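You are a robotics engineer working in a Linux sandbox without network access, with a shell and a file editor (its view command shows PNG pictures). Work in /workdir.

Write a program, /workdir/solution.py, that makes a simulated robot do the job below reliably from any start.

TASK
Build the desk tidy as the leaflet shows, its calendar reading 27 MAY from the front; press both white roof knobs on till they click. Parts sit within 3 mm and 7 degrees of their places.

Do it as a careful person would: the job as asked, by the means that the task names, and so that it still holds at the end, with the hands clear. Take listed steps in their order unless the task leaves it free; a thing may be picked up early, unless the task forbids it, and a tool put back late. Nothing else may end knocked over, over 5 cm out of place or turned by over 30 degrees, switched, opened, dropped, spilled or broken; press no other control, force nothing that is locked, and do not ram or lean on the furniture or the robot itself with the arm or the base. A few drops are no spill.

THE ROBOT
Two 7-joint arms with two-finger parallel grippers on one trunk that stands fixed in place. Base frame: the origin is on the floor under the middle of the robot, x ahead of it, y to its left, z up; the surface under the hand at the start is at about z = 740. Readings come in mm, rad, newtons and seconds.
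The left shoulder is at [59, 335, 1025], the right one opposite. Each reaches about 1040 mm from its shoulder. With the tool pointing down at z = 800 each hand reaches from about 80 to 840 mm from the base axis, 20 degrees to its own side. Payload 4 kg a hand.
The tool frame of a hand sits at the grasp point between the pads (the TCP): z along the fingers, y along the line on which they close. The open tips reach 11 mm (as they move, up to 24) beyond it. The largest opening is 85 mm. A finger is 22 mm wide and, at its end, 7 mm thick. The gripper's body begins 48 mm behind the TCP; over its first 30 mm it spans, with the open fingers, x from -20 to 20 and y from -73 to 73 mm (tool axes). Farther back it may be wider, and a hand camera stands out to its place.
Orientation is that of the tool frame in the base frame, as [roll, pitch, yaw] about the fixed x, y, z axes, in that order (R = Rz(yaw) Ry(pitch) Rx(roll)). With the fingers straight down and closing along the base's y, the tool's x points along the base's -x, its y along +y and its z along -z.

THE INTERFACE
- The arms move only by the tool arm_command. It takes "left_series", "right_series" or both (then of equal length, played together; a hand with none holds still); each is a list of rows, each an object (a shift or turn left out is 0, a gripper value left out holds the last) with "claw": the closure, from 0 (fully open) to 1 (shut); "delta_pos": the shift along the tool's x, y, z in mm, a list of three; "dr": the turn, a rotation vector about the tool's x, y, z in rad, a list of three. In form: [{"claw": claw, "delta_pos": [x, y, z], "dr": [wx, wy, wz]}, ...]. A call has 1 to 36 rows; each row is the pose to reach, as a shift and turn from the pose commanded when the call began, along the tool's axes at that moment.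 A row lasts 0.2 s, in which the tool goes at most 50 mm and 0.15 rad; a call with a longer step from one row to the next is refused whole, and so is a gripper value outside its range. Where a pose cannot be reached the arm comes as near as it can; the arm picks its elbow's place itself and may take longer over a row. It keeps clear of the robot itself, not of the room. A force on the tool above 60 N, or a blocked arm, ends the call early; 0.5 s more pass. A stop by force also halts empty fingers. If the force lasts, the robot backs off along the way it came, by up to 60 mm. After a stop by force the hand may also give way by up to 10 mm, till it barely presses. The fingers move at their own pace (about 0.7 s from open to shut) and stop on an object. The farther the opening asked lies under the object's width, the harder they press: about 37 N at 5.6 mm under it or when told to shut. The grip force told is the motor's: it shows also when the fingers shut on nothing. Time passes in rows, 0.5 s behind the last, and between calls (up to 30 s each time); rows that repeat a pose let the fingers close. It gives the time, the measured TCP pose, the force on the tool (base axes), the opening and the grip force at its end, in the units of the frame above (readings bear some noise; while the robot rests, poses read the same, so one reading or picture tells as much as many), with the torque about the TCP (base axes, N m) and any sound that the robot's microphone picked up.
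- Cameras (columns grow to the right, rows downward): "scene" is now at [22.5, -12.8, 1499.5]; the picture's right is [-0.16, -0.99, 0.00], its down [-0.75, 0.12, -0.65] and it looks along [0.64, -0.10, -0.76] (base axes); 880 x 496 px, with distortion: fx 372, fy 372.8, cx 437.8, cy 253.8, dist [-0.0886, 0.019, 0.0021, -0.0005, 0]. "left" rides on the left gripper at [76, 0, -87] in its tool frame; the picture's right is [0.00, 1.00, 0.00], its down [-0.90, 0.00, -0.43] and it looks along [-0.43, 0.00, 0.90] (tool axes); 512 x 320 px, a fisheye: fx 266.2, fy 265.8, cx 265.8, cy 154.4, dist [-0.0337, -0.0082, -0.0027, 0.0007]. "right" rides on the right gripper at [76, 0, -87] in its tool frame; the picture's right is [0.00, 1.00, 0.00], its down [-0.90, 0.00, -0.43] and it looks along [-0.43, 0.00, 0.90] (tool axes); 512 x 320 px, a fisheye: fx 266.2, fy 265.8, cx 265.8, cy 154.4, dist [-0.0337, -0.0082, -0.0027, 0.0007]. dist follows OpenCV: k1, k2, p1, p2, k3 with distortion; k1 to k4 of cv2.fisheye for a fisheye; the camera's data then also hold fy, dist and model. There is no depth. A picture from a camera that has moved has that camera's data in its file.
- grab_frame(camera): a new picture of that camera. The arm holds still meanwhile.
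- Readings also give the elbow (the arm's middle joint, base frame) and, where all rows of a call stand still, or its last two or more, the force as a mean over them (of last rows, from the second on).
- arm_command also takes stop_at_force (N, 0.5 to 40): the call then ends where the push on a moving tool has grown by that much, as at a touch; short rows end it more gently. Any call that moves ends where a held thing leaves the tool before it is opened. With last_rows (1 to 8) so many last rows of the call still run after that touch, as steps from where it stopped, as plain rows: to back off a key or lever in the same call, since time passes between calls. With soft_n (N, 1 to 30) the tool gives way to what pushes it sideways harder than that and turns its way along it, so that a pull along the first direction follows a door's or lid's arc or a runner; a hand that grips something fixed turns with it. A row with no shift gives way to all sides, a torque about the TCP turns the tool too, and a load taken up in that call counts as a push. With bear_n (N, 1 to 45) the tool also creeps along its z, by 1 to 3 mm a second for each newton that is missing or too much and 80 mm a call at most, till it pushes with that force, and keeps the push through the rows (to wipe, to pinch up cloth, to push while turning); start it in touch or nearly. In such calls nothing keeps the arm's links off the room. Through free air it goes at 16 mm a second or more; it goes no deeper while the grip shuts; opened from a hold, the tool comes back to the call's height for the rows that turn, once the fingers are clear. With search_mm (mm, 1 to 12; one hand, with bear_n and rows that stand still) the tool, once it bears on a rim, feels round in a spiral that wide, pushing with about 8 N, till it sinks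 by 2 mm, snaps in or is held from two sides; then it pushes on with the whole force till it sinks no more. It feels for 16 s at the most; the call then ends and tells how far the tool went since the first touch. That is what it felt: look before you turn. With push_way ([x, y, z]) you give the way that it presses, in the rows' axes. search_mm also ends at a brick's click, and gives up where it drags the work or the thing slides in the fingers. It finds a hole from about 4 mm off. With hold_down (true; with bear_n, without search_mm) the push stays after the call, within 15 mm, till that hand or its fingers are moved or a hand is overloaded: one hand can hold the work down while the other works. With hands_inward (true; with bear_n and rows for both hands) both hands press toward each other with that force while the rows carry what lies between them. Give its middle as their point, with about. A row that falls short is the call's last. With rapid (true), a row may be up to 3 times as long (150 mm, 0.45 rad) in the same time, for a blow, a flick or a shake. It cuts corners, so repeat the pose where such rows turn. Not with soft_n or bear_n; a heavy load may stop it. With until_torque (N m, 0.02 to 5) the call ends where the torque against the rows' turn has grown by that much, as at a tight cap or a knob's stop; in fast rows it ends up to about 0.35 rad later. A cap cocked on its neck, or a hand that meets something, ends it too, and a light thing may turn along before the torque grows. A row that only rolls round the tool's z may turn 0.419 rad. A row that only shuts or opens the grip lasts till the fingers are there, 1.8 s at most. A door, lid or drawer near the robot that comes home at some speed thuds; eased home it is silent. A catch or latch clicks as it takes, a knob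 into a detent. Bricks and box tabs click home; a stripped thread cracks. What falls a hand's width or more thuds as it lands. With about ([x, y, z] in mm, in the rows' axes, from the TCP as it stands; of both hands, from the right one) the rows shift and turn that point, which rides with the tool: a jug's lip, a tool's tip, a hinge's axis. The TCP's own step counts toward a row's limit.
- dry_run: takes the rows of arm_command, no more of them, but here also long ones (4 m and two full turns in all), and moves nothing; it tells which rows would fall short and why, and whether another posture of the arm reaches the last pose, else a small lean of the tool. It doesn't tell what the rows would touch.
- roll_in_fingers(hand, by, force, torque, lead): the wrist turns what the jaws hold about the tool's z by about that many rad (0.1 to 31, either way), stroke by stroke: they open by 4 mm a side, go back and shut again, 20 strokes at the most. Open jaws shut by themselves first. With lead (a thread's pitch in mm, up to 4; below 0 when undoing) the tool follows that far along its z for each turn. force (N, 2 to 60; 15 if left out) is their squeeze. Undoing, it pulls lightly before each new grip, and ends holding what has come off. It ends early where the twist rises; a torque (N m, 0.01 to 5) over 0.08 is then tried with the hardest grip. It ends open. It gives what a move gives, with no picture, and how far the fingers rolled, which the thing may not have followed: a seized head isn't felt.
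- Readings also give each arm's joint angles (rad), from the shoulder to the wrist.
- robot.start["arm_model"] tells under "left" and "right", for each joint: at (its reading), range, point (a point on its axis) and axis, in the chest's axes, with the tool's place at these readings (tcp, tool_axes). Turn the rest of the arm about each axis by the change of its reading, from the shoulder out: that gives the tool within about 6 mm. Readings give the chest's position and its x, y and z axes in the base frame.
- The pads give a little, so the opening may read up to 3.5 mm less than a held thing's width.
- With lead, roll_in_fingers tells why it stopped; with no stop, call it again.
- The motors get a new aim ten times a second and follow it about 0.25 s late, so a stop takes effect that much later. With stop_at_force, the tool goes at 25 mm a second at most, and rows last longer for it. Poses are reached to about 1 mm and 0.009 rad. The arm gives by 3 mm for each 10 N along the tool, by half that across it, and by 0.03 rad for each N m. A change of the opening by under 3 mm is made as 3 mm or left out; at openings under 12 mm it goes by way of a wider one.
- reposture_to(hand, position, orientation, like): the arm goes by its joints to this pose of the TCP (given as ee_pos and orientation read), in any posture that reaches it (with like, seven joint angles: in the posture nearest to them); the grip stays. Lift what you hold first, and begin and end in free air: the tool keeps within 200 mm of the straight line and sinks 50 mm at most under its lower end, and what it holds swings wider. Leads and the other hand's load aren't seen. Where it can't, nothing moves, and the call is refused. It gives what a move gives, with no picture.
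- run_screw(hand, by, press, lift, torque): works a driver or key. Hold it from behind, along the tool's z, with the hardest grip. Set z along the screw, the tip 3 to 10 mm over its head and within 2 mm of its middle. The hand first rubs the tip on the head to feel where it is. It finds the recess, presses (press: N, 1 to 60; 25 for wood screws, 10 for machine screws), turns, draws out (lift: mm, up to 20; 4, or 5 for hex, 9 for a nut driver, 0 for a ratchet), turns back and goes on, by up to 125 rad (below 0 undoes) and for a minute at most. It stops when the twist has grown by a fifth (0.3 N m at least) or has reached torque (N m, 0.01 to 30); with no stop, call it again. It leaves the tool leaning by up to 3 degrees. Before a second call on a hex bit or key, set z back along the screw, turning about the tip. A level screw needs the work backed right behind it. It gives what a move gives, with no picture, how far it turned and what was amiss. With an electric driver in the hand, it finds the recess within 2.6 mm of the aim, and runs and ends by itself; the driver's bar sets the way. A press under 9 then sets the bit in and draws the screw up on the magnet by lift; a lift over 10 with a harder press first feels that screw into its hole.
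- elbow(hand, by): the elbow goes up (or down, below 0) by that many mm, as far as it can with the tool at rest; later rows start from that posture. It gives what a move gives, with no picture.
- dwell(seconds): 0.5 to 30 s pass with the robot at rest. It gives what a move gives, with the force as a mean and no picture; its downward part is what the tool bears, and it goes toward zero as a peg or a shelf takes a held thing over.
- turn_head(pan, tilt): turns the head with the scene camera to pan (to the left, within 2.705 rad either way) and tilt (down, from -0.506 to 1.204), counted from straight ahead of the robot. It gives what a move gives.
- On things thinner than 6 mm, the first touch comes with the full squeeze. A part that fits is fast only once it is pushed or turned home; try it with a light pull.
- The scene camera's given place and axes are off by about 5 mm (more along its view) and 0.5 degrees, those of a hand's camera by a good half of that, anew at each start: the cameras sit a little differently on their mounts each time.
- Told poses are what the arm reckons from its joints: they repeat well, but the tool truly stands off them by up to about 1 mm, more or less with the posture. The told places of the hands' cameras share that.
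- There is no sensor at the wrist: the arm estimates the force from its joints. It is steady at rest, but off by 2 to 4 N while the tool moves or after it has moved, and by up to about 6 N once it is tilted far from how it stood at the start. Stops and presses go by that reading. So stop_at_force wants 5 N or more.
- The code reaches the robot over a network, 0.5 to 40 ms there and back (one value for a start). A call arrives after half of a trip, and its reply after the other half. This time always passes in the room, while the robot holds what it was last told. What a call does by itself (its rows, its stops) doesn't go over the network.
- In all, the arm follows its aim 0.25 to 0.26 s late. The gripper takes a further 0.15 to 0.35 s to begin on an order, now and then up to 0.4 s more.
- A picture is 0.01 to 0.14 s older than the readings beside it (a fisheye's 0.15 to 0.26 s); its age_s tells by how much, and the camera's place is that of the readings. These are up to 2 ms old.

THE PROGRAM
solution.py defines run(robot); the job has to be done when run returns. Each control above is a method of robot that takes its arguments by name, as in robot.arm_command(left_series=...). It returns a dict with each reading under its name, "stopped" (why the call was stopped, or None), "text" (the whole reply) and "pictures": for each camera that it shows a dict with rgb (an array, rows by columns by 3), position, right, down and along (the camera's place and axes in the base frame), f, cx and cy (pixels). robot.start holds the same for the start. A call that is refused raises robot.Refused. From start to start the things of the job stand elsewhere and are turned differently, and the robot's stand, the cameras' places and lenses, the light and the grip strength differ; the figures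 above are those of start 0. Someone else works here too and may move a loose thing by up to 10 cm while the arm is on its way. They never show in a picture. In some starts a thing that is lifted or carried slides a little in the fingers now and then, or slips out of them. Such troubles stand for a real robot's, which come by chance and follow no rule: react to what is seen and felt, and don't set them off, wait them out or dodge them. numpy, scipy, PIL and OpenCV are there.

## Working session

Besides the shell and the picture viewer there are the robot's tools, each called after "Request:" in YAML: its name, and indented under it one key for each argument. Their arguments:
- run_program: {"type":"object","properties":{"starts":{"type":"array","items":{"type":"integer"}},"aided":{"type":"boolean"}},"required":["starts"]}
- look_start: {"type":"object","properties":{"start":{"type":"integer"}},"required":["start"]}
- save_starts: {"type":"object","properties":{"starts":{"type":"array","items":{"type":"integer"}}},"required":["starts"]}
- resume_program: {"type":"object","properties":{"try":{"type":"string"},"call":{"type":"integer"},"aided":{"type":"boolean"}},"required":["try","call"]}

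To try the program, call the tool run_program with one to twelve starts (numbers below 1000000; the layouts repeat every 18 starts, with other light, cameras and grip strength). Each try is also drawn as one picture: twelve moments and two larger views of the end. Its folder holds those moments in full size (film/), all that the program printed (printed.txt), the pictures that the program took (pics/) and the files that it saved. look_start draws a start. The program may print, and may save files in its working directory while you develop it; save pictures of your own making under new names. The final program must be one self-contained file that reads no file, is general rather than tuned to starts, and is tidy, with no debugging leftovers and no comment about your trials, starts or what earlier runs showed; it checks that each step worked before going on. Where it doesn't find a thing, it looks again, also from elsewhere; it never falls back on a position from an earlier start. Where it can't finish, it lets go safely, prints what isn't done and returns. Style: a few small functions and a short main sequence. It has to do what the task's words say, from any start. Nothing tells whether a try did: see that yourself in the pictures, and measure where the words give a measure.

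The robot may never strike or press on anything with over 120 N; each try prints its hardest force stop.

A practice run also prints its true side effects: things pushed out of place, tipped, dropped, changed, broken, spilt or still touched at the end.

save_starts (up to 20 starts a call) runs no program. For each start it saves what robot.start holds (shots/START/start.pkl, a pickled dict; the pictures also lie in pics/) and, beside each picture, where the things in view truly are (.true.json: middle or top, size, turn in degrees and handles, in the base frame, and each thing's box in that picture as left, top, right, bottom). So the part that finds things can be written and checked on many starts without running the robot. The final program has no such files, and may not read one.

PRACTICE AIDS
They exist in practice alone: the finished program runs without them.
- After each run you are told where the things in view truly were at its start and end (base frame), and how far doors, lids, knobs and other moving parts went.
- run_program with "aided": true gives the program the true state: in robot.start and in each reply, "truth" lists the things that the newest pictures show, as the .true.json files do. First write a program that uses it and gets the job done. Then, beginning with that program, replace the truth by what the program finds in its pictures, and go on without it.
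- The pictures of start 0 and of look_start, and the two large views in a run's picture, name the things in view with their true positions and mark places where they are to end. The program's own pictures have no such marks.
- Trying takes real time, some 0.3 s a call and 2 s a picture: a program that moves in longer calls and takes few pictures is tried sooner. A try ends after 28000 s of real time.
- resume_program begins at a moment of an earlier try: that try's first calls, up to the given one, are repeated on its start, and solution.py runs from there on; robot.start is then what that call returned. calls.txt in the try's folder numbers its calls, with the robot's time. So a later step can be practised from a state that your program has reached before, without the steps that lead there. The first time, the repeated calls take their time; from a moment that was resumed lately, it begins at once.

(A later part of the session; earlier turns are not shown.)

View /tmp/a.png

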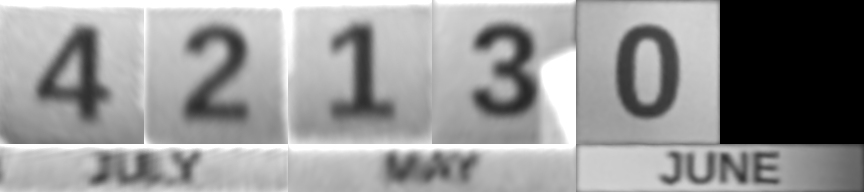

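```bash
cd /workdir/dev; ls -la . src; cat build.sh; cat src/00_head.py src/10_shape.py src/15_kit.py
```

```text
.:
total 1240
drwxr-xr-x 3 agent agent    4096 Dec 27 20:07 .
drwxr-xr-x 7 agent agent    4096 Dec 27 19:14 ..
-rwxr-xr-x 1 agent agent     118 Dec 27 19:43 build.sh
-rw-r--r-- 1 agent agent 1161860 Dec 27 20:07 faces.pkl
-rw-r--r-- 1 agent agent    4937 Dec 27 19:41 lib0.py
-rw-r--r-- 1 agent agent       0 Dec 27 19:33 log.txt
-rw-r--r-- 1 agent agent   30134 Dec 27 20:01 sol.py
drwxr-xr-x 2 agent agent    4096 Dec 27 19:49 src
-rw-r--r-- 1 agent agent     495 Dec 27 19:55 t1.py
-rw-r--r-- 1 agent agent    1281 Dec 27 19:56 t2.py
-rw-r--r-- 1 agent agent    2270 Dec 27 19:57 t3.py
-rw-r--r-- 1 agent agent    1400 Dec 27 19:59 t4.py
-rw-r--r-- 1 agent agent    3229 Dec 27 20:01 t5.py
-rw-r--r-- 1 agent agent    1903 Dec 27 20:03 t6.py
-rw-r--r-- 1 agent agent    1875 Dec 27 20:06 t7.py
-rw-r--r-- 1 agent agent    4230 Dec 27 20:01 tv.py
-rw-r--r-- 1 agent agent    1038 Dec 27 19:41 util.py
-rw-r--r-- 1 agent agent    4734 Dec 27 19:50 x1.py

src:
total 48
drwxr-xr-x 2 agent agent  4096 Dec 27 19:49 .
drwxr-xr-x 3 agent agent  4096 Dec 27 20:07 ..
-rw-r--r-- 1 agent agent  1839 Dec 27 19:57 00_head.py
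-rw-r--r-- 1 agent agent  7482 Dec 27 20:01 10_shape.py
-rw-r--r-- 1 agent agent  3203 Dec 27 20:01 15_kit.py
-rw-r--r-- 1 agent agent 13159 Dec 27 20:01 20_vision.py
-rw-r--r-- 1 agent agent  4451 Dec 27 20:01 30_arm.py
#!/bin/bash
# usage: build.sh [extra dev file]
cd /workdir/dev; cat src/*.py > sol.py; cat sol.py $1 > ../solution.py
"""Builds the slot-together desk tidy and sets its calendar to 27 MAY.

Every part has a model made of boxes. The head camera finds the parts roughly, the hand
cameras fit the models' edges to a fraction of a millimetre, and each part is then picked,
measured in the fingers, lowered into its place and checked there.
Lengths are in mm, angles in rad, and poses are 4 x 4 matrices in the robot's base frame.
"""
import itertools
from functools import cached_property, lru_cache

import cv2
import numpy as np
from scipy.spatial.transform import Rotation

X, Y, Z = AXES = np.eye(3)
DEG = np.pi / 180
HANDS = ("left", "right")


class Trouble(Exception):
    """A step did not work."""


# ---------------------------------------------------------------- poses

def unit(v):
    return np.asarray(v, float) / np.linalg.norm(v)


def pose(at=(0, 0, 0), turn=(0, 0, 0)):
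    """Pose from a place and a rotation vector or matrix."""
    T = np.eye(4)
    T[:3, :3] = turn if np.ndim(turn) == 2 else Rotation.from_rotvec(turn).as_matrix()
    T[:3, 3] = at
    return T


def spin(axis, angle):
    return pose(turn=np.asarray(axis, float) * angle)


def aimed(at, z, y):
    """Pose with the given z axis and its y axis as near to y as can be."""
    z = unit(z)
    y = unit(y - z * np.dot(y, z))
    return pose(at, np.c_[np.cross(y, z), y, z])


def inv(T):
    return pose(-T[:3, :3].T @ T[:3, 3], T[:3, :3].T)


def put(T, points):
    return np.asarray(points, float) @ T[:3, :3].T + T[:3, 3]


def twist(T):
    """Shift and rotation vector of a pose."""
    return np.r_[T[:3, 3], Rotation.from_matrix(T[:3, :3]).as_rotvec()]


def apart(A, B):
    """Distance and angle between two poses."""
    d = twist(inv(A) @ B)
    return np.linalg.norm(d[:3]), np.linalg.norm(d[3:])


def heading(T):
    return np.arctan2(T[1, 0], T[0, 0])


# ---------------------------------------------------------------- shapes

def depth_in(boxes, points):
    """How deep each point lies in the deepest of the boxes (below 0: how far outside)."""
    p = points[..., None, :]
    return np.minimum(p - boxes[:, 0::2], boxes[:, 1::2] - p).min(-1).max(-1)


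def ticks(lo, hi, step, rim=0.0):
    rim = min(rim, (hi - lo) / 4)
    n = max(2, round((hi - lo - 2 * rim) / step))
    return lo + rim + (np.arange(n) + 0.5) * (hi - lo - 2 * rim) / n


def box_lines(box, step, rim=None):
    """The twelve edges of a box, each as (points, axis); without a rim the points reach the corners."""
    span = np.reshape(box, (3, 2))
    for k in range(3):
        i, j, (lo, hi) = (k + 1) % 3, (k + 2) % 3, span[k]
        t = np.linspace(lo, hi, int((hi - lo) / step) + 2) if rim is None else ticks(lo, hi, step, rim)
        for u, v in itertools.product(span[i], span[j]):
            yield u * AXES[i] + v * AXES[j] + t[:, None] * AXES[k], k


def ring(centre, axis, radius, count=12):
    """Points on a circle with the directions there, as (n, 6)."""
    a = np.linspace(0, 2 * np.pi, count, endpoint=False)[:, None]
    u, v, _ = aimed(centre, axis, [0.3, 0.5, 0.1])[:3, :3].T
    return np.c_[centre + radius * (u * np.cos(a) + v * np.sin(a)), v * np.cos(a) - u * np.sin(a)]


class Shape:
    """Boxes (x0, x1, y0, y1, z0, z1, colour) less cuts, with points on their edges and faces.

    Blunt boxes stand for round things: they hide and block, and their edges are given as curves.
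    """

    def __init__(self, boxes, cuts=(), blunt=(), curves=(), step=3.0):
        self.colours = [b[6] for b in [*boxes, *blunt]]
        self.boxes = np.array([b[:6] for b in [*boxes, *blunt]], float)
        self.sharp, self.cuts = self.boxes[:len(boxes)], np.array(cuts, float).reshape(-1, 6)
        self.curves, self.step = curves, step
        self.lo, self.hi = self.boxes[:, 0::2].min(0), self.boxes[:, 1::2].max(0)
        self.middle, self.size = (self.lo + self.hi) / 2, self.hi - self.lo
        self.corners = np.array(list(itertools.product(*zip(self.lo, self.hi))))

    def holds(self, points):
        inside = depth_in(self.boxes, points) > 0
        return inside & (depth_in(self.cuts, points) < 0) if len(self.cuts) else inside

    @cached_property
    def frame(self):
        """Points all along the boxes' edges, for clearances."""
        steps = np.clip((self.boxes[:, 1::2] - self.boxes[:, 0::2]).min(1) / 3, 4, 40)
        return np.vstack([p for box, step in zip(self.boxes, steps) for p, _ in box_lines(box, step)])

    @cached_property
    def edges(self):
        """Points on the sharp edges with the directions there, as (n, 6)."""
        rims = [np.clip(cut.reshape(3, 2), box[0::2, None], box[1::2, None]) for cut in self.cuts for box in self.sharp]
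        found = [np.zeros((0, 6)), *self.curves]
        for box in [*self.sharp, *(r for r in rims if np.ptp(r, axis=1).all())]:
            for p, k in box_lines(box, self.step, 1.5):
                a, b = 0.1 * AXES[k - 1], 0.1 * AXES[k - 2]
                p = p[self.holds(p[:, None] + [a + b, a - b, b - a, -a - b]).sum(1) % 2 == 1]
                found.append(np.c_[p, np.tile(AXES[k], (len(p), 1))])
        return np.unique(np.vstack(found).round(3), axis=0)

    def outline(self, eye):
        return self.edges

    @cached_property
    def faces(self):
        """Points on the surface with their normals, as (n, 6), and their colours."""
        found, colours = [], []
        for (box, colour), k, side in itertools.product(zip(self.boxes, self.colours), range(3), (0, 1)):
            span, normal = box.reshape(3, 2), AXES[k] * (2 * side - 1)
            p = np.array(list(itertools.product(*([span[k, side]] if i == k else ticks(*span[i], 2 * self.step, 1)
                                                  for i in range(3)))))
            p = p[self.holds(p - 0.1 * normal) & ~self.holds(p + 0.1 * normal) & (colour is not None)]
            found.append(np.c_[p, np.tile(normal, (len(p), 1))])
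            colours += [colour] * len(p)
        return np.vstack(found), np.array(colours)


class Ball(Shape):
    """A ball round the origin, whose outline depends on where it is seen from."""

    def __init__(self, radius, foot, colour):
        r = radius * 0.55
        super().__init__([], blunt=[(-r, r, -r, r, -r, r, colour)], step=1.5)
        self.radius, self.lo[2] = radius, -foot
        self.corners = np.array(list(itertools.product((-radius, radius), (-radius, radius), (-foot, radius))))
        self.size = np.ptp(self.corners, axis=0)

    def outline(self, eye):
        k = (self.radius / np.linalg.norm(eye)) ** 2
        return ring(k * eye, eye, self.radius * np.sqrt(1 - k), 40)


class Body:
    """A shape at a pose. With a parent, it moves with that body."""

    def __init__(self, shape, local=None, parent=None):
        self.shape, self.local, self.parent = shape, local, parent

    @property
    def T(self):
        return self.parent.T @ self.local if self.parent else self.local

    @T.setter
    def T(self, T):
        self.local = inv(self.parent.T) @ T if self.parent else T

    @property
    def middle(self):
        return put(self.T, self.shape.middle)

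    def hides(self, points, eye):
        """Which points this body hides from the eye."""
        back = inv(self.T)
        p = put(back, points)
        d = put(back, eye) - p
        d[np.abs(d) < 1e-9] = 1e-9
        a = (self.shape.boxes[:, 0::2] + 0.05 - p[:, None]) / d[:, None]
        b = (self.shape.boxes[:, 1::2] - 0.05 - p[:, None]) / d[:, None]
        enter, leave = np.minimum(a, b).max(-1), np.maximum(a, b).min(-1)
        return ((enter < leave) & (leave > 0) & (enter < 1)).any(1)

    def clearance(self, others, enough=25.0):
        """The least distance to the other bodies, up to enough; below 0 they overlap."""
        least, back = enough, inv(self.T)
        for other in others:
            T = back @ other.T
            corners = put(T, other.shape.corners)
            if np.maximum(corners.min(0) - self.shape.hi, self.shape.lo - corners.max(0)).max() < least:
                for shape, p in (self.shape, put(T, other.shape.frame)), (other.shape, put(inv(T), self.shape.frame)):
                    p = p[((p > shape.lo - least) & (p < shape.hi + least)).all(1)]
                    least = min(least, -depth_in(shape.boxes, p).max(initial=-least))
        return least


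def both(box):
    """A box and its mirror image in x."""
    return [box, (-box[1], -box[0], *box[2:])]


def tip_reach(width):
    """How far the finger tips stand beyond the TCP at an opening."""
    return 24.3 - 57.15 * (1 - np.cos(np.arcsin((width / 2 - 5.5) / 57.15)))


@lru_cache
def gripper(width, grown=0):
    """The fingers with their links, the hand, the cameras and the wrist, in the tool frame."""
    w, tip = width / 2, tip_reach(width)
    finger = [(11, w, w + 7, tip - 37, tip), (11, w, w + 14.5, tip - 43, tip - 7),
              (15, w, w + 27, tip - 52, tip - 44), (20, min(w, 8), min(w + 45, 73), -80, tip - 52)]
    boxes = [(-x - grown, x + grown, *sorted((s * y0, s * (y1 + grown))), z0, z1 + grown, None)
             for x, y0, y1, z0, z1 in finger for s in (-1, 1)]
    hand = [(-20, 20, -40, 40, -80, -48, None), (-46, 46, -50, 50, -355, -80, None),
            (50, 100, -22, 22, -115, -68, None), (0, 90, -50, 50, -205, -140, None)]
    return Shape([], blunt=boxes + hand[:2 if grown else 4])


# ---------------------------------------------------------------- the kit
# A part's frame lies as in the finished tidy: x to the right seen from the front, y to the back, z up.

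def gap(u):
    return u - 3.25, u + 3.25


def tall_wall(side):
    """The ledge is on the face that looks to the middle of the tidy."""
    ledge = (*sorted((-3 * side, -8.5 * side)), -38, 21.5, 0, 26, "wood")
    return Shape([(-3, 3, -38, 38, 0, 84, "purple"), (-3, 3, -15, 9, -8, 0, "purple"), ledge],
                 [(-4, 4, *gap(-25), 45, 85), (-4, 4, *gap(25), -1, 35)], [(-2.3, 2.3, -11.3, -6.7, 84, 100, "wood")])


def flower():
    hearts = [put(spin(Y, k * np.pi / 3), 10 * Z) + 24 * Z for k in range(6)]
    petals = np.vstack([ring(heart, Y, 6.7, 18) for heart in hearts])
    outer = (np.linalg.norm(petals[:, None, :3] - hearts, axis=2).min(1) > 6.6) & (petals[:, 2] > 12.5)
    face = np.vstack([petals[outer & (np.linalg.norm(petals[:, :3] - 24 * Z, axis=1) > 10)], ring(24 * Z, Y, 5.3)])
    return Shape([(-13, 13, -3, 3, 0, 7.5, "orange"), (-9, 9, -3, 3, -6, 0, "orange")], (),
                 [(-6, 6, -3, 3, 7.5, 37, "orange"), (-13.5, 13.5, -3, 3, 14.5, 33.5, "orange")],
                 [face + [0, y, 0, 0, 0, 0] for y in (-3, 3)])


def bar(colour):
    return Shape([(-36, 36, -6, 6, -6, 6, colour)])


def cube(colour):
    return Shape([(-18, 18, -18, 18, -18, 18, colour)])


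BASE = Shape([(-130, 130, -46, 46, -13, 0, "wood")],
             [*both((*gap(40.5), -16.3, 8.2, -9, 1)), *both((*gap(108.5), -16.3, 8.2, -9, 1)),
              *both((42.3, 72.8, *gap(24), -9, 1))])
BACK_WALL = Shape([(-123.5, 123.5, -3, 3, 0, 70, "wood"), *both((42.5, 72.5, -3, 3, -8, 0, "wood"))],
                  [c for x, z in ((40.5, 35), (74.5, 52), (108.5, 35)) for c in both((*gap(x), -4, 4, z, 71))])
END_WALL = Shape([(-3, 3, -38, 38, 0, 70, "teal"), (-3, 3, -15, 9, -8, 0, "teal")],
                 [(-4, 4, *gap(-25), 45, 71), (-4, 4, *gap(25), -1, 35)])
DIVIDER = Shape([(-3, 3, -38, 38, 0, 70, "yellow")], [(-4, 4, *gap(y), -1, 52) for y in (-25, 25)])
FRONT_PANEL = Shape([(-43, 43, -3, 3, 45, 70, "pink"), (-36.7, 43, -3, 3, 0, 45, "pink")],
                    [(*gap(28), -4, 4, -1, 45), (*gap(-6), -4, 4, 52, 71)])
DRAWER = Shape([(-31.5, 31.5, -28.5, -24.6, 0, 24, "pink"), (-31.5, 31.5, 25, 28.5, 0, 24, "wood"),
                *both((28, 31.5, -24.6, 25, 0, 24, "wood")), (-28, 28, -24.6, 25, 0, 3.8, "wood")],
               blunt=[(-6, 6, -39.5, -28.5, 6, 18, None)])
SHELF = Shape([(-37, 37, -29.5, 29.5, 0, 6, "wood"), (-25, 25, 8.5, 14.4, 6, 34, "wood")])
ROOF = Shape([(-52, 52, -29, 29, 0, 6, "wood")], [(-9.2, 9.2, *gap(0), -1, 7)],
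             curves=[ring([x, 0, 6], Z, 2.7, 8) for x in (-40.5, 40.5)])
KNOB = Ball(7.5, 6.5, "white")

TABLE_TOP = 740.0
TABLE = Shape([(-400, 400, -605, 605, -25, 0, "table")], step=25)
WALLS = Shape([(400, 900, -1100, 1100, -100, 1200, None), (-900, 900, -1100, -605, -100, 1200, None)])
LEAFLET = Shape([(0, 2, -212, 212, 0, 297, "paper")], step=12)
MAT = Shape([(-131, 131, -135, 135, 0, 6, "dark")], step=8)
STAND = Shape([(-128, 128, -20, 20, -12, 0, "dark")], step=8)
RACK = Shape([(-133, 133, -112, 48, -12, 0, "dark")], step=8)
```

```bash
cd /workdir/dev; cat src/20_vision.py src/30_arm.py
```

```text
# ---------------------------------------------------------------- seeing

# Each colour as log(r / g) and log(b / g) off grey, and its least and greatest brightness over the table's.
COLOURS = {"table": (-0.13, 0.09, 0.3, 9), "blue": (-0.42, 0.38, 0, 9), "green": (-0.34, -0.38, 0, 9),
           "teal": (-0.65, -0.15, 0, 9), "pink": (0.43, 0.15, 0, 9), "purple": (0.25, 0.5, 0, 9),
           "wood": (0.15, -0.29, 0, 9), "cream": (0.08, -0.2, 0, 9), "yellow": (0.18, -0.75, 0, 9),
           "orange": (0.5, -0.55, 0, 9), "white": (0, -0.02, 0, 9), "paper": (0.02, -0.05, 0.55, 9),
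           "dark": (0.02, 0.01, 0, 0.6)}


class Camera(Body):
    """What a camera's views share: the small error of its mount, and how it shows grey and the table."""

    def __init__(self):
        super().__init__(None, np.eye(4))
        self.grey, self.bright = None, None


def picture_pose(picture):
    u, _, vt = np.linalg.svd(np.c_[picture["right"], picture["down"], picture["along"]])
    return pose(picture["position"], u @ vt)


class View:
    """A picture with the camera's pose and lens, and the robot's own bodies that stand in it."""

    def __init__(self, picture, told, camera, own=()):
        self.told, self.camera, self.own = told, camera, list(own)
        self.focal = np.array([picture["f"], picture.get("fy", picture["f"])])
        self.centre = np.array([picture["cx"], picture["cy"]])
        self.dist = np.asarray(picture.get("dist", np.zeros(5)), float)
        self.fisheye = picture.get("model") == "fisheye"
        self.rgb = cv2.GaussianBlur(picture["rgb"].astype(np.float32), (0, 0), 0.6)
        self.logs, self.maps = np.log(self.rgb + 4), {}
        if camera.grey is None:
            self.balance()

    @property
    def T(self):
        return self.told @ self.camera.T

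    @property
    def eye(self):
        return self.T[:3, 3]

    def lens(self, q):
        """Pixels of points in the camera's own frame."""
        xy, z, k = q[..., :2], q[..., 2:], self.dist
        if self.fisheye:
            r = np.linalg.norm(xy, axis=-1, keepdims=True) + 1e-9
            t = np.minimum(np.arctan2(r, z), 1.4)
            xy = xy / r * t * np.polyval([*k[3::-1], 1], t * t)
        else:
            xy = np.clip(xy / np.maximum(z, 1e-3), -2, 2)
            r2 = (xy ** 2).sum(-1, keepdims=True)
            xy = xy * (np.polyval([k[4], k[1], k[0], 1], r2) + 2 * xy @ k[[3, 2], None]) + r2 * k[[3, 2]]
        return xy * self.focal + self.centre

    def pixels(self, points):
        return self.lens(put(inv(self.T), points))

    def slope(self, points):
        """Pixels per mm along the base's axes, as (n, 2, 3)."""
        uv = self.pixels(points[..., None, :] + np.r_[AXES, -AXES] / 2)
        return np.swapaxes(uv[..., :3, :] - uv[..., 3:, :], -1, -2)

    def sees(self, points, bodies=()):
        uv = self.pixels(points)
        ok = (uv > 4).all(1) & (uv < np.array(self.rgb.shape[1::-1]) - 5).all(1)
        if self.fisheye:
            ok &= np.linalg.norm(uv - self.centre, axis=1) < 245
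        for body in [*self.own, *bodies]:
            ok[ok] = ~body.hides(points[ok], self.eye)
        return ok

    def sample(self, uv, image=None):
        return cv2.remap(self.rgb if image is None else image, np.ascontiguousarray(uv, np.float32), None,
                         cv2.INTER_LINEAR, borderMode=cv2.BORDER_REPLICATE)

    def balance(self):
        """Learns the camera's colour cast from the bluer half of the table's middle."""
        spots = np.mgrid[340:700:10, -250:300:10, TABLE_TOP:TABLE_TOP + 1].reshape(3, -1).T
        logs = self.sample(self.pixels(spots[self.sees(spots)])[None], self.logs)[0]
        blue = logs[:, 2] - logs[:, 0]
        table = np.median(logs[blue >= np.median(blue)], axis=0)
        self.camera.grey, self.camera.bright = table[[0, 2]] - table[1] - [-0.15, 0.11], table.mean()

    def likeness(self, colour):
        """For each pixel, how well it shows the colour, from 0 to 1."""
        if colour not in self.maps:
            *hue, least, most = COLOURS[colour]
            hue, seen = np.array(hue), self.logs[..., [0, 2]] - self.logs[..., [1]] - self.camera.grey
            depth = np.clip(seen @ hue / (hue @ hue), 0.7, 1.4)[..., None]
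            like = np.exp(-((seen - depth * hue) ** 2).sum(-1) / (0.085 + 0.1 * np.linalg.norm(hue)) ** 2)
            light = np.exp(self.logs.mean(-1) - self.camera.bright)
            like *= (light > least) & (light < most)
            if colour == "white":
                around = cv2.medianBlur(self.rgb[..., 0].astype(np.uint8), 91 if self.fisheye else 21)
                like *= np.clip((self.logs[..., 0] - np.log(around + 4.0) - 0.03) / 0.12, 0, 1)
            self.maps[colour] = like.astype(np.float32)
        return self.maps[colour]

    def grain(self, blur):
        """Edge strength and direction about each pixel, as a vector at twice the edge's angle."""
        if blur not in self.maps:
            gx, gy = (cv2.Sobel(self.rgb, cv2.CV_32F, i, 1 - i) / 4 for i in (1, 0))
            twice = np.dstack([(gy * gy - gx * gx).sum(-1), -2 * (gx * gy).sum(-1)])
            floor = (10 + 0.1 * self.rgb.mean(-1, keepdims=True)) ** 2
            twice /= np.linalg.norm(twice, axis=-1, keepdims=True) + floor
            self.maps[blur] = cv2.GaussianBlur(twice, (0, 0), blur)
        return self.maps[blur]

    def edge_points(self, body, bodies):
        """The body's edge points that are in sight, in its own frame."""
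        edges = body.shape.outline(put(inv(body.T), self.eye))
        return edges[self.sees(put(body.T, edges[:, :3]), bodies)]

    def face_points(self, body, bodies):
        """The body's surface points that face the camera in plain sight, and their colours."""
        faces, colours = body.shape.faces
        points, normals = put(body.T, faces[:, :3]), faces[:, 3:] @ body.T[:3, :3].T
        ok = ((self.eye - points) * normals).sum(1) > 0.3 * np.linalg.norm(self.eye - points, axis=1)
        ok[ok] = self.sees(points[ok], bodies)
        return points[ok], colours[ok]

    def traces(self, T, edges):
        """Edge points in the base frame, with their slopes and their directions in the picture."""
        points = put(T, edges[:, :3])
        slope = self.slope(points)
        tangent = np.einsum("nij,nj->ni", slope, edges[:, 3:] @ T[:3, :3].T)
        return points, slope, tangent / (np.linalg.norm(tangent, axis=1, keepdims=True) + 1e-9)

    def nearest_edges(self, uv, tangent, reach):
        """Offsets across each edge point to the likeliest picture edge, and their strength (0 to 1)."""
        t = np.arange(-reach - 1.5, reach + 1.6, 0.5)
        line = uv[:, None] + t[:, None] * (tangent[:, ::-1] * [-1, 1])[:, None]
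        profile = sum(self.sample(line + s * tangent[:, None]) for s in (-1.5, -0.5, 0.5, 1.5)) / 4
        step = np.linalg.norm(profile[:, 3:] - profile[:, :-3], axis=2)
        t = t[1:-2] + 0.25
        a, b, c = step[:, :-2], step[:, 1:-1], step[:, 2:]
        floor = 4 + 0.04 * profile.mean((1, 2))[:, None]
        strength = np.where((b > a) & (b >= c) & (b > floor), b / (b + 3 * floor), 0)
        best = (strength * np.exp(-(t[1:-1] / reach) ** 2)).argmax(1)
        a, b, c, strength = (v[np.arange(len(uv)), best] for v in (a, b, c, strength))
        return t[1:-1][best] + 0.25 * (a - c) / np.minimum(a - 2 * b + c, -1e-6), strength


def motion_terms(across, points, T):
    """Pixels per shift and turn of the frame T, along its own axes."""
    g = across @ T[:3, :3]
    return np.c_[g, np.cross(put(inv(T), points), g)]


def fit(views, bodies, free, others=(), reaches=(5, 4, 3, 2, 1.5, 1.5)):
    """Moves bodies and camera mounts till the models' edges lie on those in the pictures.

    free maps each of them to its leeway (three shifts, three turns); others only hide things.
    Returns for each body the share of its edge points in sight that lie on a picture edge.
    """
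    index = {thing: slice(6 * i, 6 * i + 6) for i, thing in enumerate(free)}
    first = {thing: thing.local for thing in free}
    prior = 1 / np.concatenate([np.broadcast_to(s, 6) for s in free.values()]) ** 2
    for k, reach in enumerate(reaches):
        if k % 3 == 0:
            shown = {(v, b): v.edge_points(b, [*bodies, *others]) for v in views for b in bodies}
        A, y, strengths, agree = [np.zeros((0, len(prior)))], [[]], [[]], {b: [[]] for b in bodies}
        for (view, body), edges in shown.items():
            if len(edges):
                points, slope, tangent = view.traces(body.T, edges)
                offset, strength = view.nearest_edges(view.pixels(points), tangent, reach)
                across = np.einsum("ni,nij->nj", tangent[:, ::-1] * [-1, 1], slope)
                rows = np.zeros((len(points), len(prior)))
                for thing in {body, body.parent} & set(free):
                    rows[:, index[thing]] = motion_terms(across, points, thing.T)
                if view.camera in free:
                    rows[:, index[view.camera]] = -motion_terms(across, points, view.T)
                A.append(rows), y.append(offset), strengths.append(strength)
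                agree[body].append((strength > 0) & (np.abs(offset) < 0.8))
        A, y, strengths = np.vstack(A), np.concatenate(y), np.concatenate(strengths)
        drift = np.concatenate([twist(inv(first[thing]) @ thing.local) for thing in free])
        step = np.zeros(len(prior))
        for scale in (reach, reach / 2, reach / 4, reach / 4):
            w = 4 * strengths / (1 + ((y - A @ step) / scale) ** 2) ** 2
            step = np.linalg.solve(A.T * w @ A + np.diag(prior), A.T @ (w * y) - prior * drift)
        for thing, i in index.items():
            thing.local = thing.local @ pose(step[i][:3], step[i][3:])
    return [np.concatenate(agree[b]).sum() / max(len(np.concatenate(agree[b])), 12) for b in bodies]


def match(view, bodies, shifts=np.zeros((1, 3)), others=(), blur=1.0):
    """How well the bodies, shifted by each of the shifts, agree with the picture's colours and edges."""
    def under(points, slope, image):
        return view.sample(view.pixels(points)[:, None] + np.swapaxes(slope @ shifts.T, 1, 2), image)

    hues, lines = [np.zeros((2, len(shifts)))], [np.zeros((4, len(shifts)))]
    for body in bodies:
        points, colours = view.face_points(body, [*bodies, *others])
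        for colour in set(colours):
            some = points[colours == colour][::1 + len(points) // 100]
            hues.append(under(some, view.slope(some), view.likeness(colour)))
        edges = view.edge_points(body, [*bodies, *others])
        if len(edges):
            points, slope, t = view.traces(body.T, edges[::1 + len(edges) // 120])
            twice = np.c_[t[:, 0] ** 2 - t[:, 1] ** 2, 2 * t[:, 0] * t[:, 1]]
            lines.append(np.maximum(np.einsum("nsk,nk->ns", under(points, slope, view.grain(blur)), twice), 0))
    return np.vstack(hues).mean(0) * np.vstack(lines).mean(0)


def search(view, bodies, starts, span, others=()):
    """Slides the first body, with its children, about each start pose; gives (score, pose), best first."""
    root, kept, found = bodies[0], bodies[0].local, []
    size = max(2 * np.linalg.norm(starts[0][:3, 3] - view.eye) / view.focal[0], span / 8)
    shifts = np.mgrid[-span:span + 0.1:size, -span:span + 0.1:size, 0:1].reshape(3, -1).T
    for T in starts:
        root.T = T
        scores = match(view, bodies, shifts, others, blur=1.0 if span < 8 * size else 2.0)
        found.append((scores.max(), pose(shifts[scores.argmax()]) @ T))
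    root.local = kept
    return sorted(found, key=lambda f: -f[0])


def blobs(view, shape, rest, table, known, colours):
    """The likeliest places on the table, by colour, for a shape that stands as in rest at any heading."""
    like = np.max([view.likeness(c) for c in colours], axis=0)
    for body in known:
        for box in body.shape.boxes:
            corners = put(body.T, list(itertools.product(*box.reshape(3, 2) + [-4, 4])))
            cv2.fillConvexPoly(like, cv2.convexHull(view.pixels(corners).round().astype(np.int32)), 0)
    cell, corners = 3, put(rest, shape.corners)
    grid = np.moveaxis(np.mgrid[-400:400:cell, -600:600:cell, 0:1][..., 0], 0, -1) + table.T[:3, 3]
    grid[..., 2] = corners[:, 2].mean()
    seen = view.sees(grid.reshape(-1, 3)).reshape(grid.shape[:2])
    flat, best = view.sample(view.pixels(grid), like) * seen, -np.inf
    slant = grid[seen].mean(0) - view.eye
    for turn in np.arange(0, np.pi, np.pi / 18):
        p = put(spin(Z, turn), corners - corners.mean(0))
        p = (p - p[:, 2:] * slant / slant[2])[:, 1::-1] / cell
        half = int(np.abs(p).max()) + 5
        inner = np.zeros((2 * half + 1, 2 * half + 1))
        cv2.fillConvexPoly(inner, cv2.convexHull((p + half).round().astype(np.int32)), 1)
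        rim = cv2.dilate(inner, np.ones((7, 7))) - inner
        best = np.maximum(best, cv2.filter2D(flat, -1, inner / inner.sum() - 0.7 * rim / rim.sum()))
    peaks = np.argwhere((best == cv2.dilate(best, np.ones((13, 13)))) & (best > 0.02))
    return [grid[i, j] for i, j in sorted(peaks, key=lambda p: -best[p[0], p[1]])]


# ---------------------------------------------------------------- the arms

UPPER_ARM, FOREARM, HAND = 420.8, 314.3, 309.5
JOINT_LOW = np.array([-2.9, -1.9, -3.0, 0.16, -1.75, -1.95, -2.8])
JOINT_HIGH = np.array([2.9, 1.9, 3.0, 2.42, 1.75, 1.95, 2.8])


class Arm:
    """One arm with its gripper and camera."""

    def __init__(self, robot, name):
        self.robot, self.name = robot, name
        self.side = 1 if name == "left" else -1
        self.signs = np.array([-self.side, 1, self.side, 1, self.side, 1, self.side])
        self.shoulder = np.array(robot.start["chest position"]) + [60, 330 * self.side, 0]
        self.read(robot.start)
        self.aim = self.T
        self.mount = inv(self.T) @ picture_pose(robot.start["pictures"][name])
        self.camera = Camera()

    def read(self, reply):
        turn = Rotation.from_euler("xyz", reply[self.name + "_orientation"]).as_matrix()
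        self.T = pose(reply[self.name + "_ee_pos"], turn)
        self.q = np.array(reply[self.name + "_joint angles"]) * self.signs
        self.width = reply[self.name + "_grip_width"]
        self.force = np.array(reply[self.name + "_contact_force"])
        self.reply = reply
        return reply

    def posture(self, T):
        """Joint angles with the elbow up and clear of limits, or None."""
        d = T[:3, 3] - HAND * T[:3, 2] - self.shoulder
        span = np.linalg.norm(d)
        if not 200 < span < UPPER_ARM + FOREARM:
            return None
        bend = np.arccos((span ** 2 - UPPER_ARM ** 2 - FOREARM ** 2) / (2 * UPPER_ARM * FOREARM))
        lean = np.arccos(d[2] / span) - np.arcsin(FOREARM * np.sin(bend) / span)
        swing = np.arctan2(d[1], d[0])
        M = (inv(spin(Z, swing) @ spin(Y, lean + bend)) @ T)[:3, :3] * [-1, -1, 1]
        s = 1 if M[0, 2] > 0 else -1
        q = np.array([swing, lean, 0, bend, np.arctan2(s * M[1, 2], s * M[0, 2]),
                      s * np.arccos(np.clip(M[2, 2], -1, 1)), np.arctan2(s * M[2, 1], -s * M[2, 0])])
        return q if (q > JOINT_LOW).all() and (q < JOINT_HIGH).all() and abs(q[5]) > 0.25 else None

    def tool_at(self, q):
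        T = pose(self.shoulder)
        for axis, angle, length in zip((Z, Y, Z, Y, Z, Y, Z), q, (0, UPPER_ARM, 0, FOREARM, 0, HAND, 0)):
            T = T @ spin(axis, angle) @ pose(Z * length)
        return T @ spin(Z, np.pi)

    def strain(self, T):
        """How awkward a pose is for this arm; infinite if it is out of reach."""
        q = self.posture(T)
        if q is None:
            return np.inf
        over = np.maximum([0.6 - q[3], q[3] - 2.1, abs(q[4]) - 0.6, 0.7 - q[5], q[5] - 1.7, abs(q[6]) - 1.8], 0)
        return over @ [4, 3, 1, 2, 4, 1] + 0.1 * abs(q[6])

    def jump(self, T):
        """Goes by the joints, through free air."""
        self.read(self.robot.reposture_to(hand=self.name, position=T[:3, 3].tolist(),
                                          orientation=Rotation.from_matrix(T[:3, :3]).as_euler("xyz").tolist(),
                                          like=(self.posture(T) * self.signs).tolist()))
        self.aim = self.T if self.reply["stopped"] else T

    def move(self, *poses, step=30.0, width=None, **options):
        """Goes straight from pose to pose; returns whether the last one was reached without a stop."""
        path = [self.aim]
        for T in poses:
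            A, d = path[-1], twist(inv(path[-1]) @ T)
            n = int(max(np.linalg.norm(d[:3]) / step, np.linalg.norm(d[3:]) / 0.1)) + 1
            path += [A @ pose(d[:3] * k / n, d[3:] * k / n) for k in range(1, n + 1)]
        claw = {} if width is None else {"claw": float(np.clip(1 - width / 85, 0, 1))}
        for i in range(1, len(path), 36):
            shifts = [twist(inv(self.aim) @ T).tolist() for T in path[i:i + 36]]
            rows = [{"delta_pos": d[:3], "dr": d[3:], **claw} for d in shifts]
            self.read(self.robot.arm_command(**{self.name + "_series": rows}, **options))
            self.aim = self.T if self.reply["stopped"] else path[i + len(rows) - 1]
            if self.reply["stopped"]:
                return False
        return True

    def grip(self, width):
        self.move(self.aim, width=width)

    def look(self):
        self.read(self.robot.dwell(seconds=0.5))
        picture = self.robot.grab_frame(camera=self.name)["pictures"][self.name]
        return View(picture, self.T @ self.mount, self.camera, [Body(gripper(round(self.width), 1), self.T)])
```

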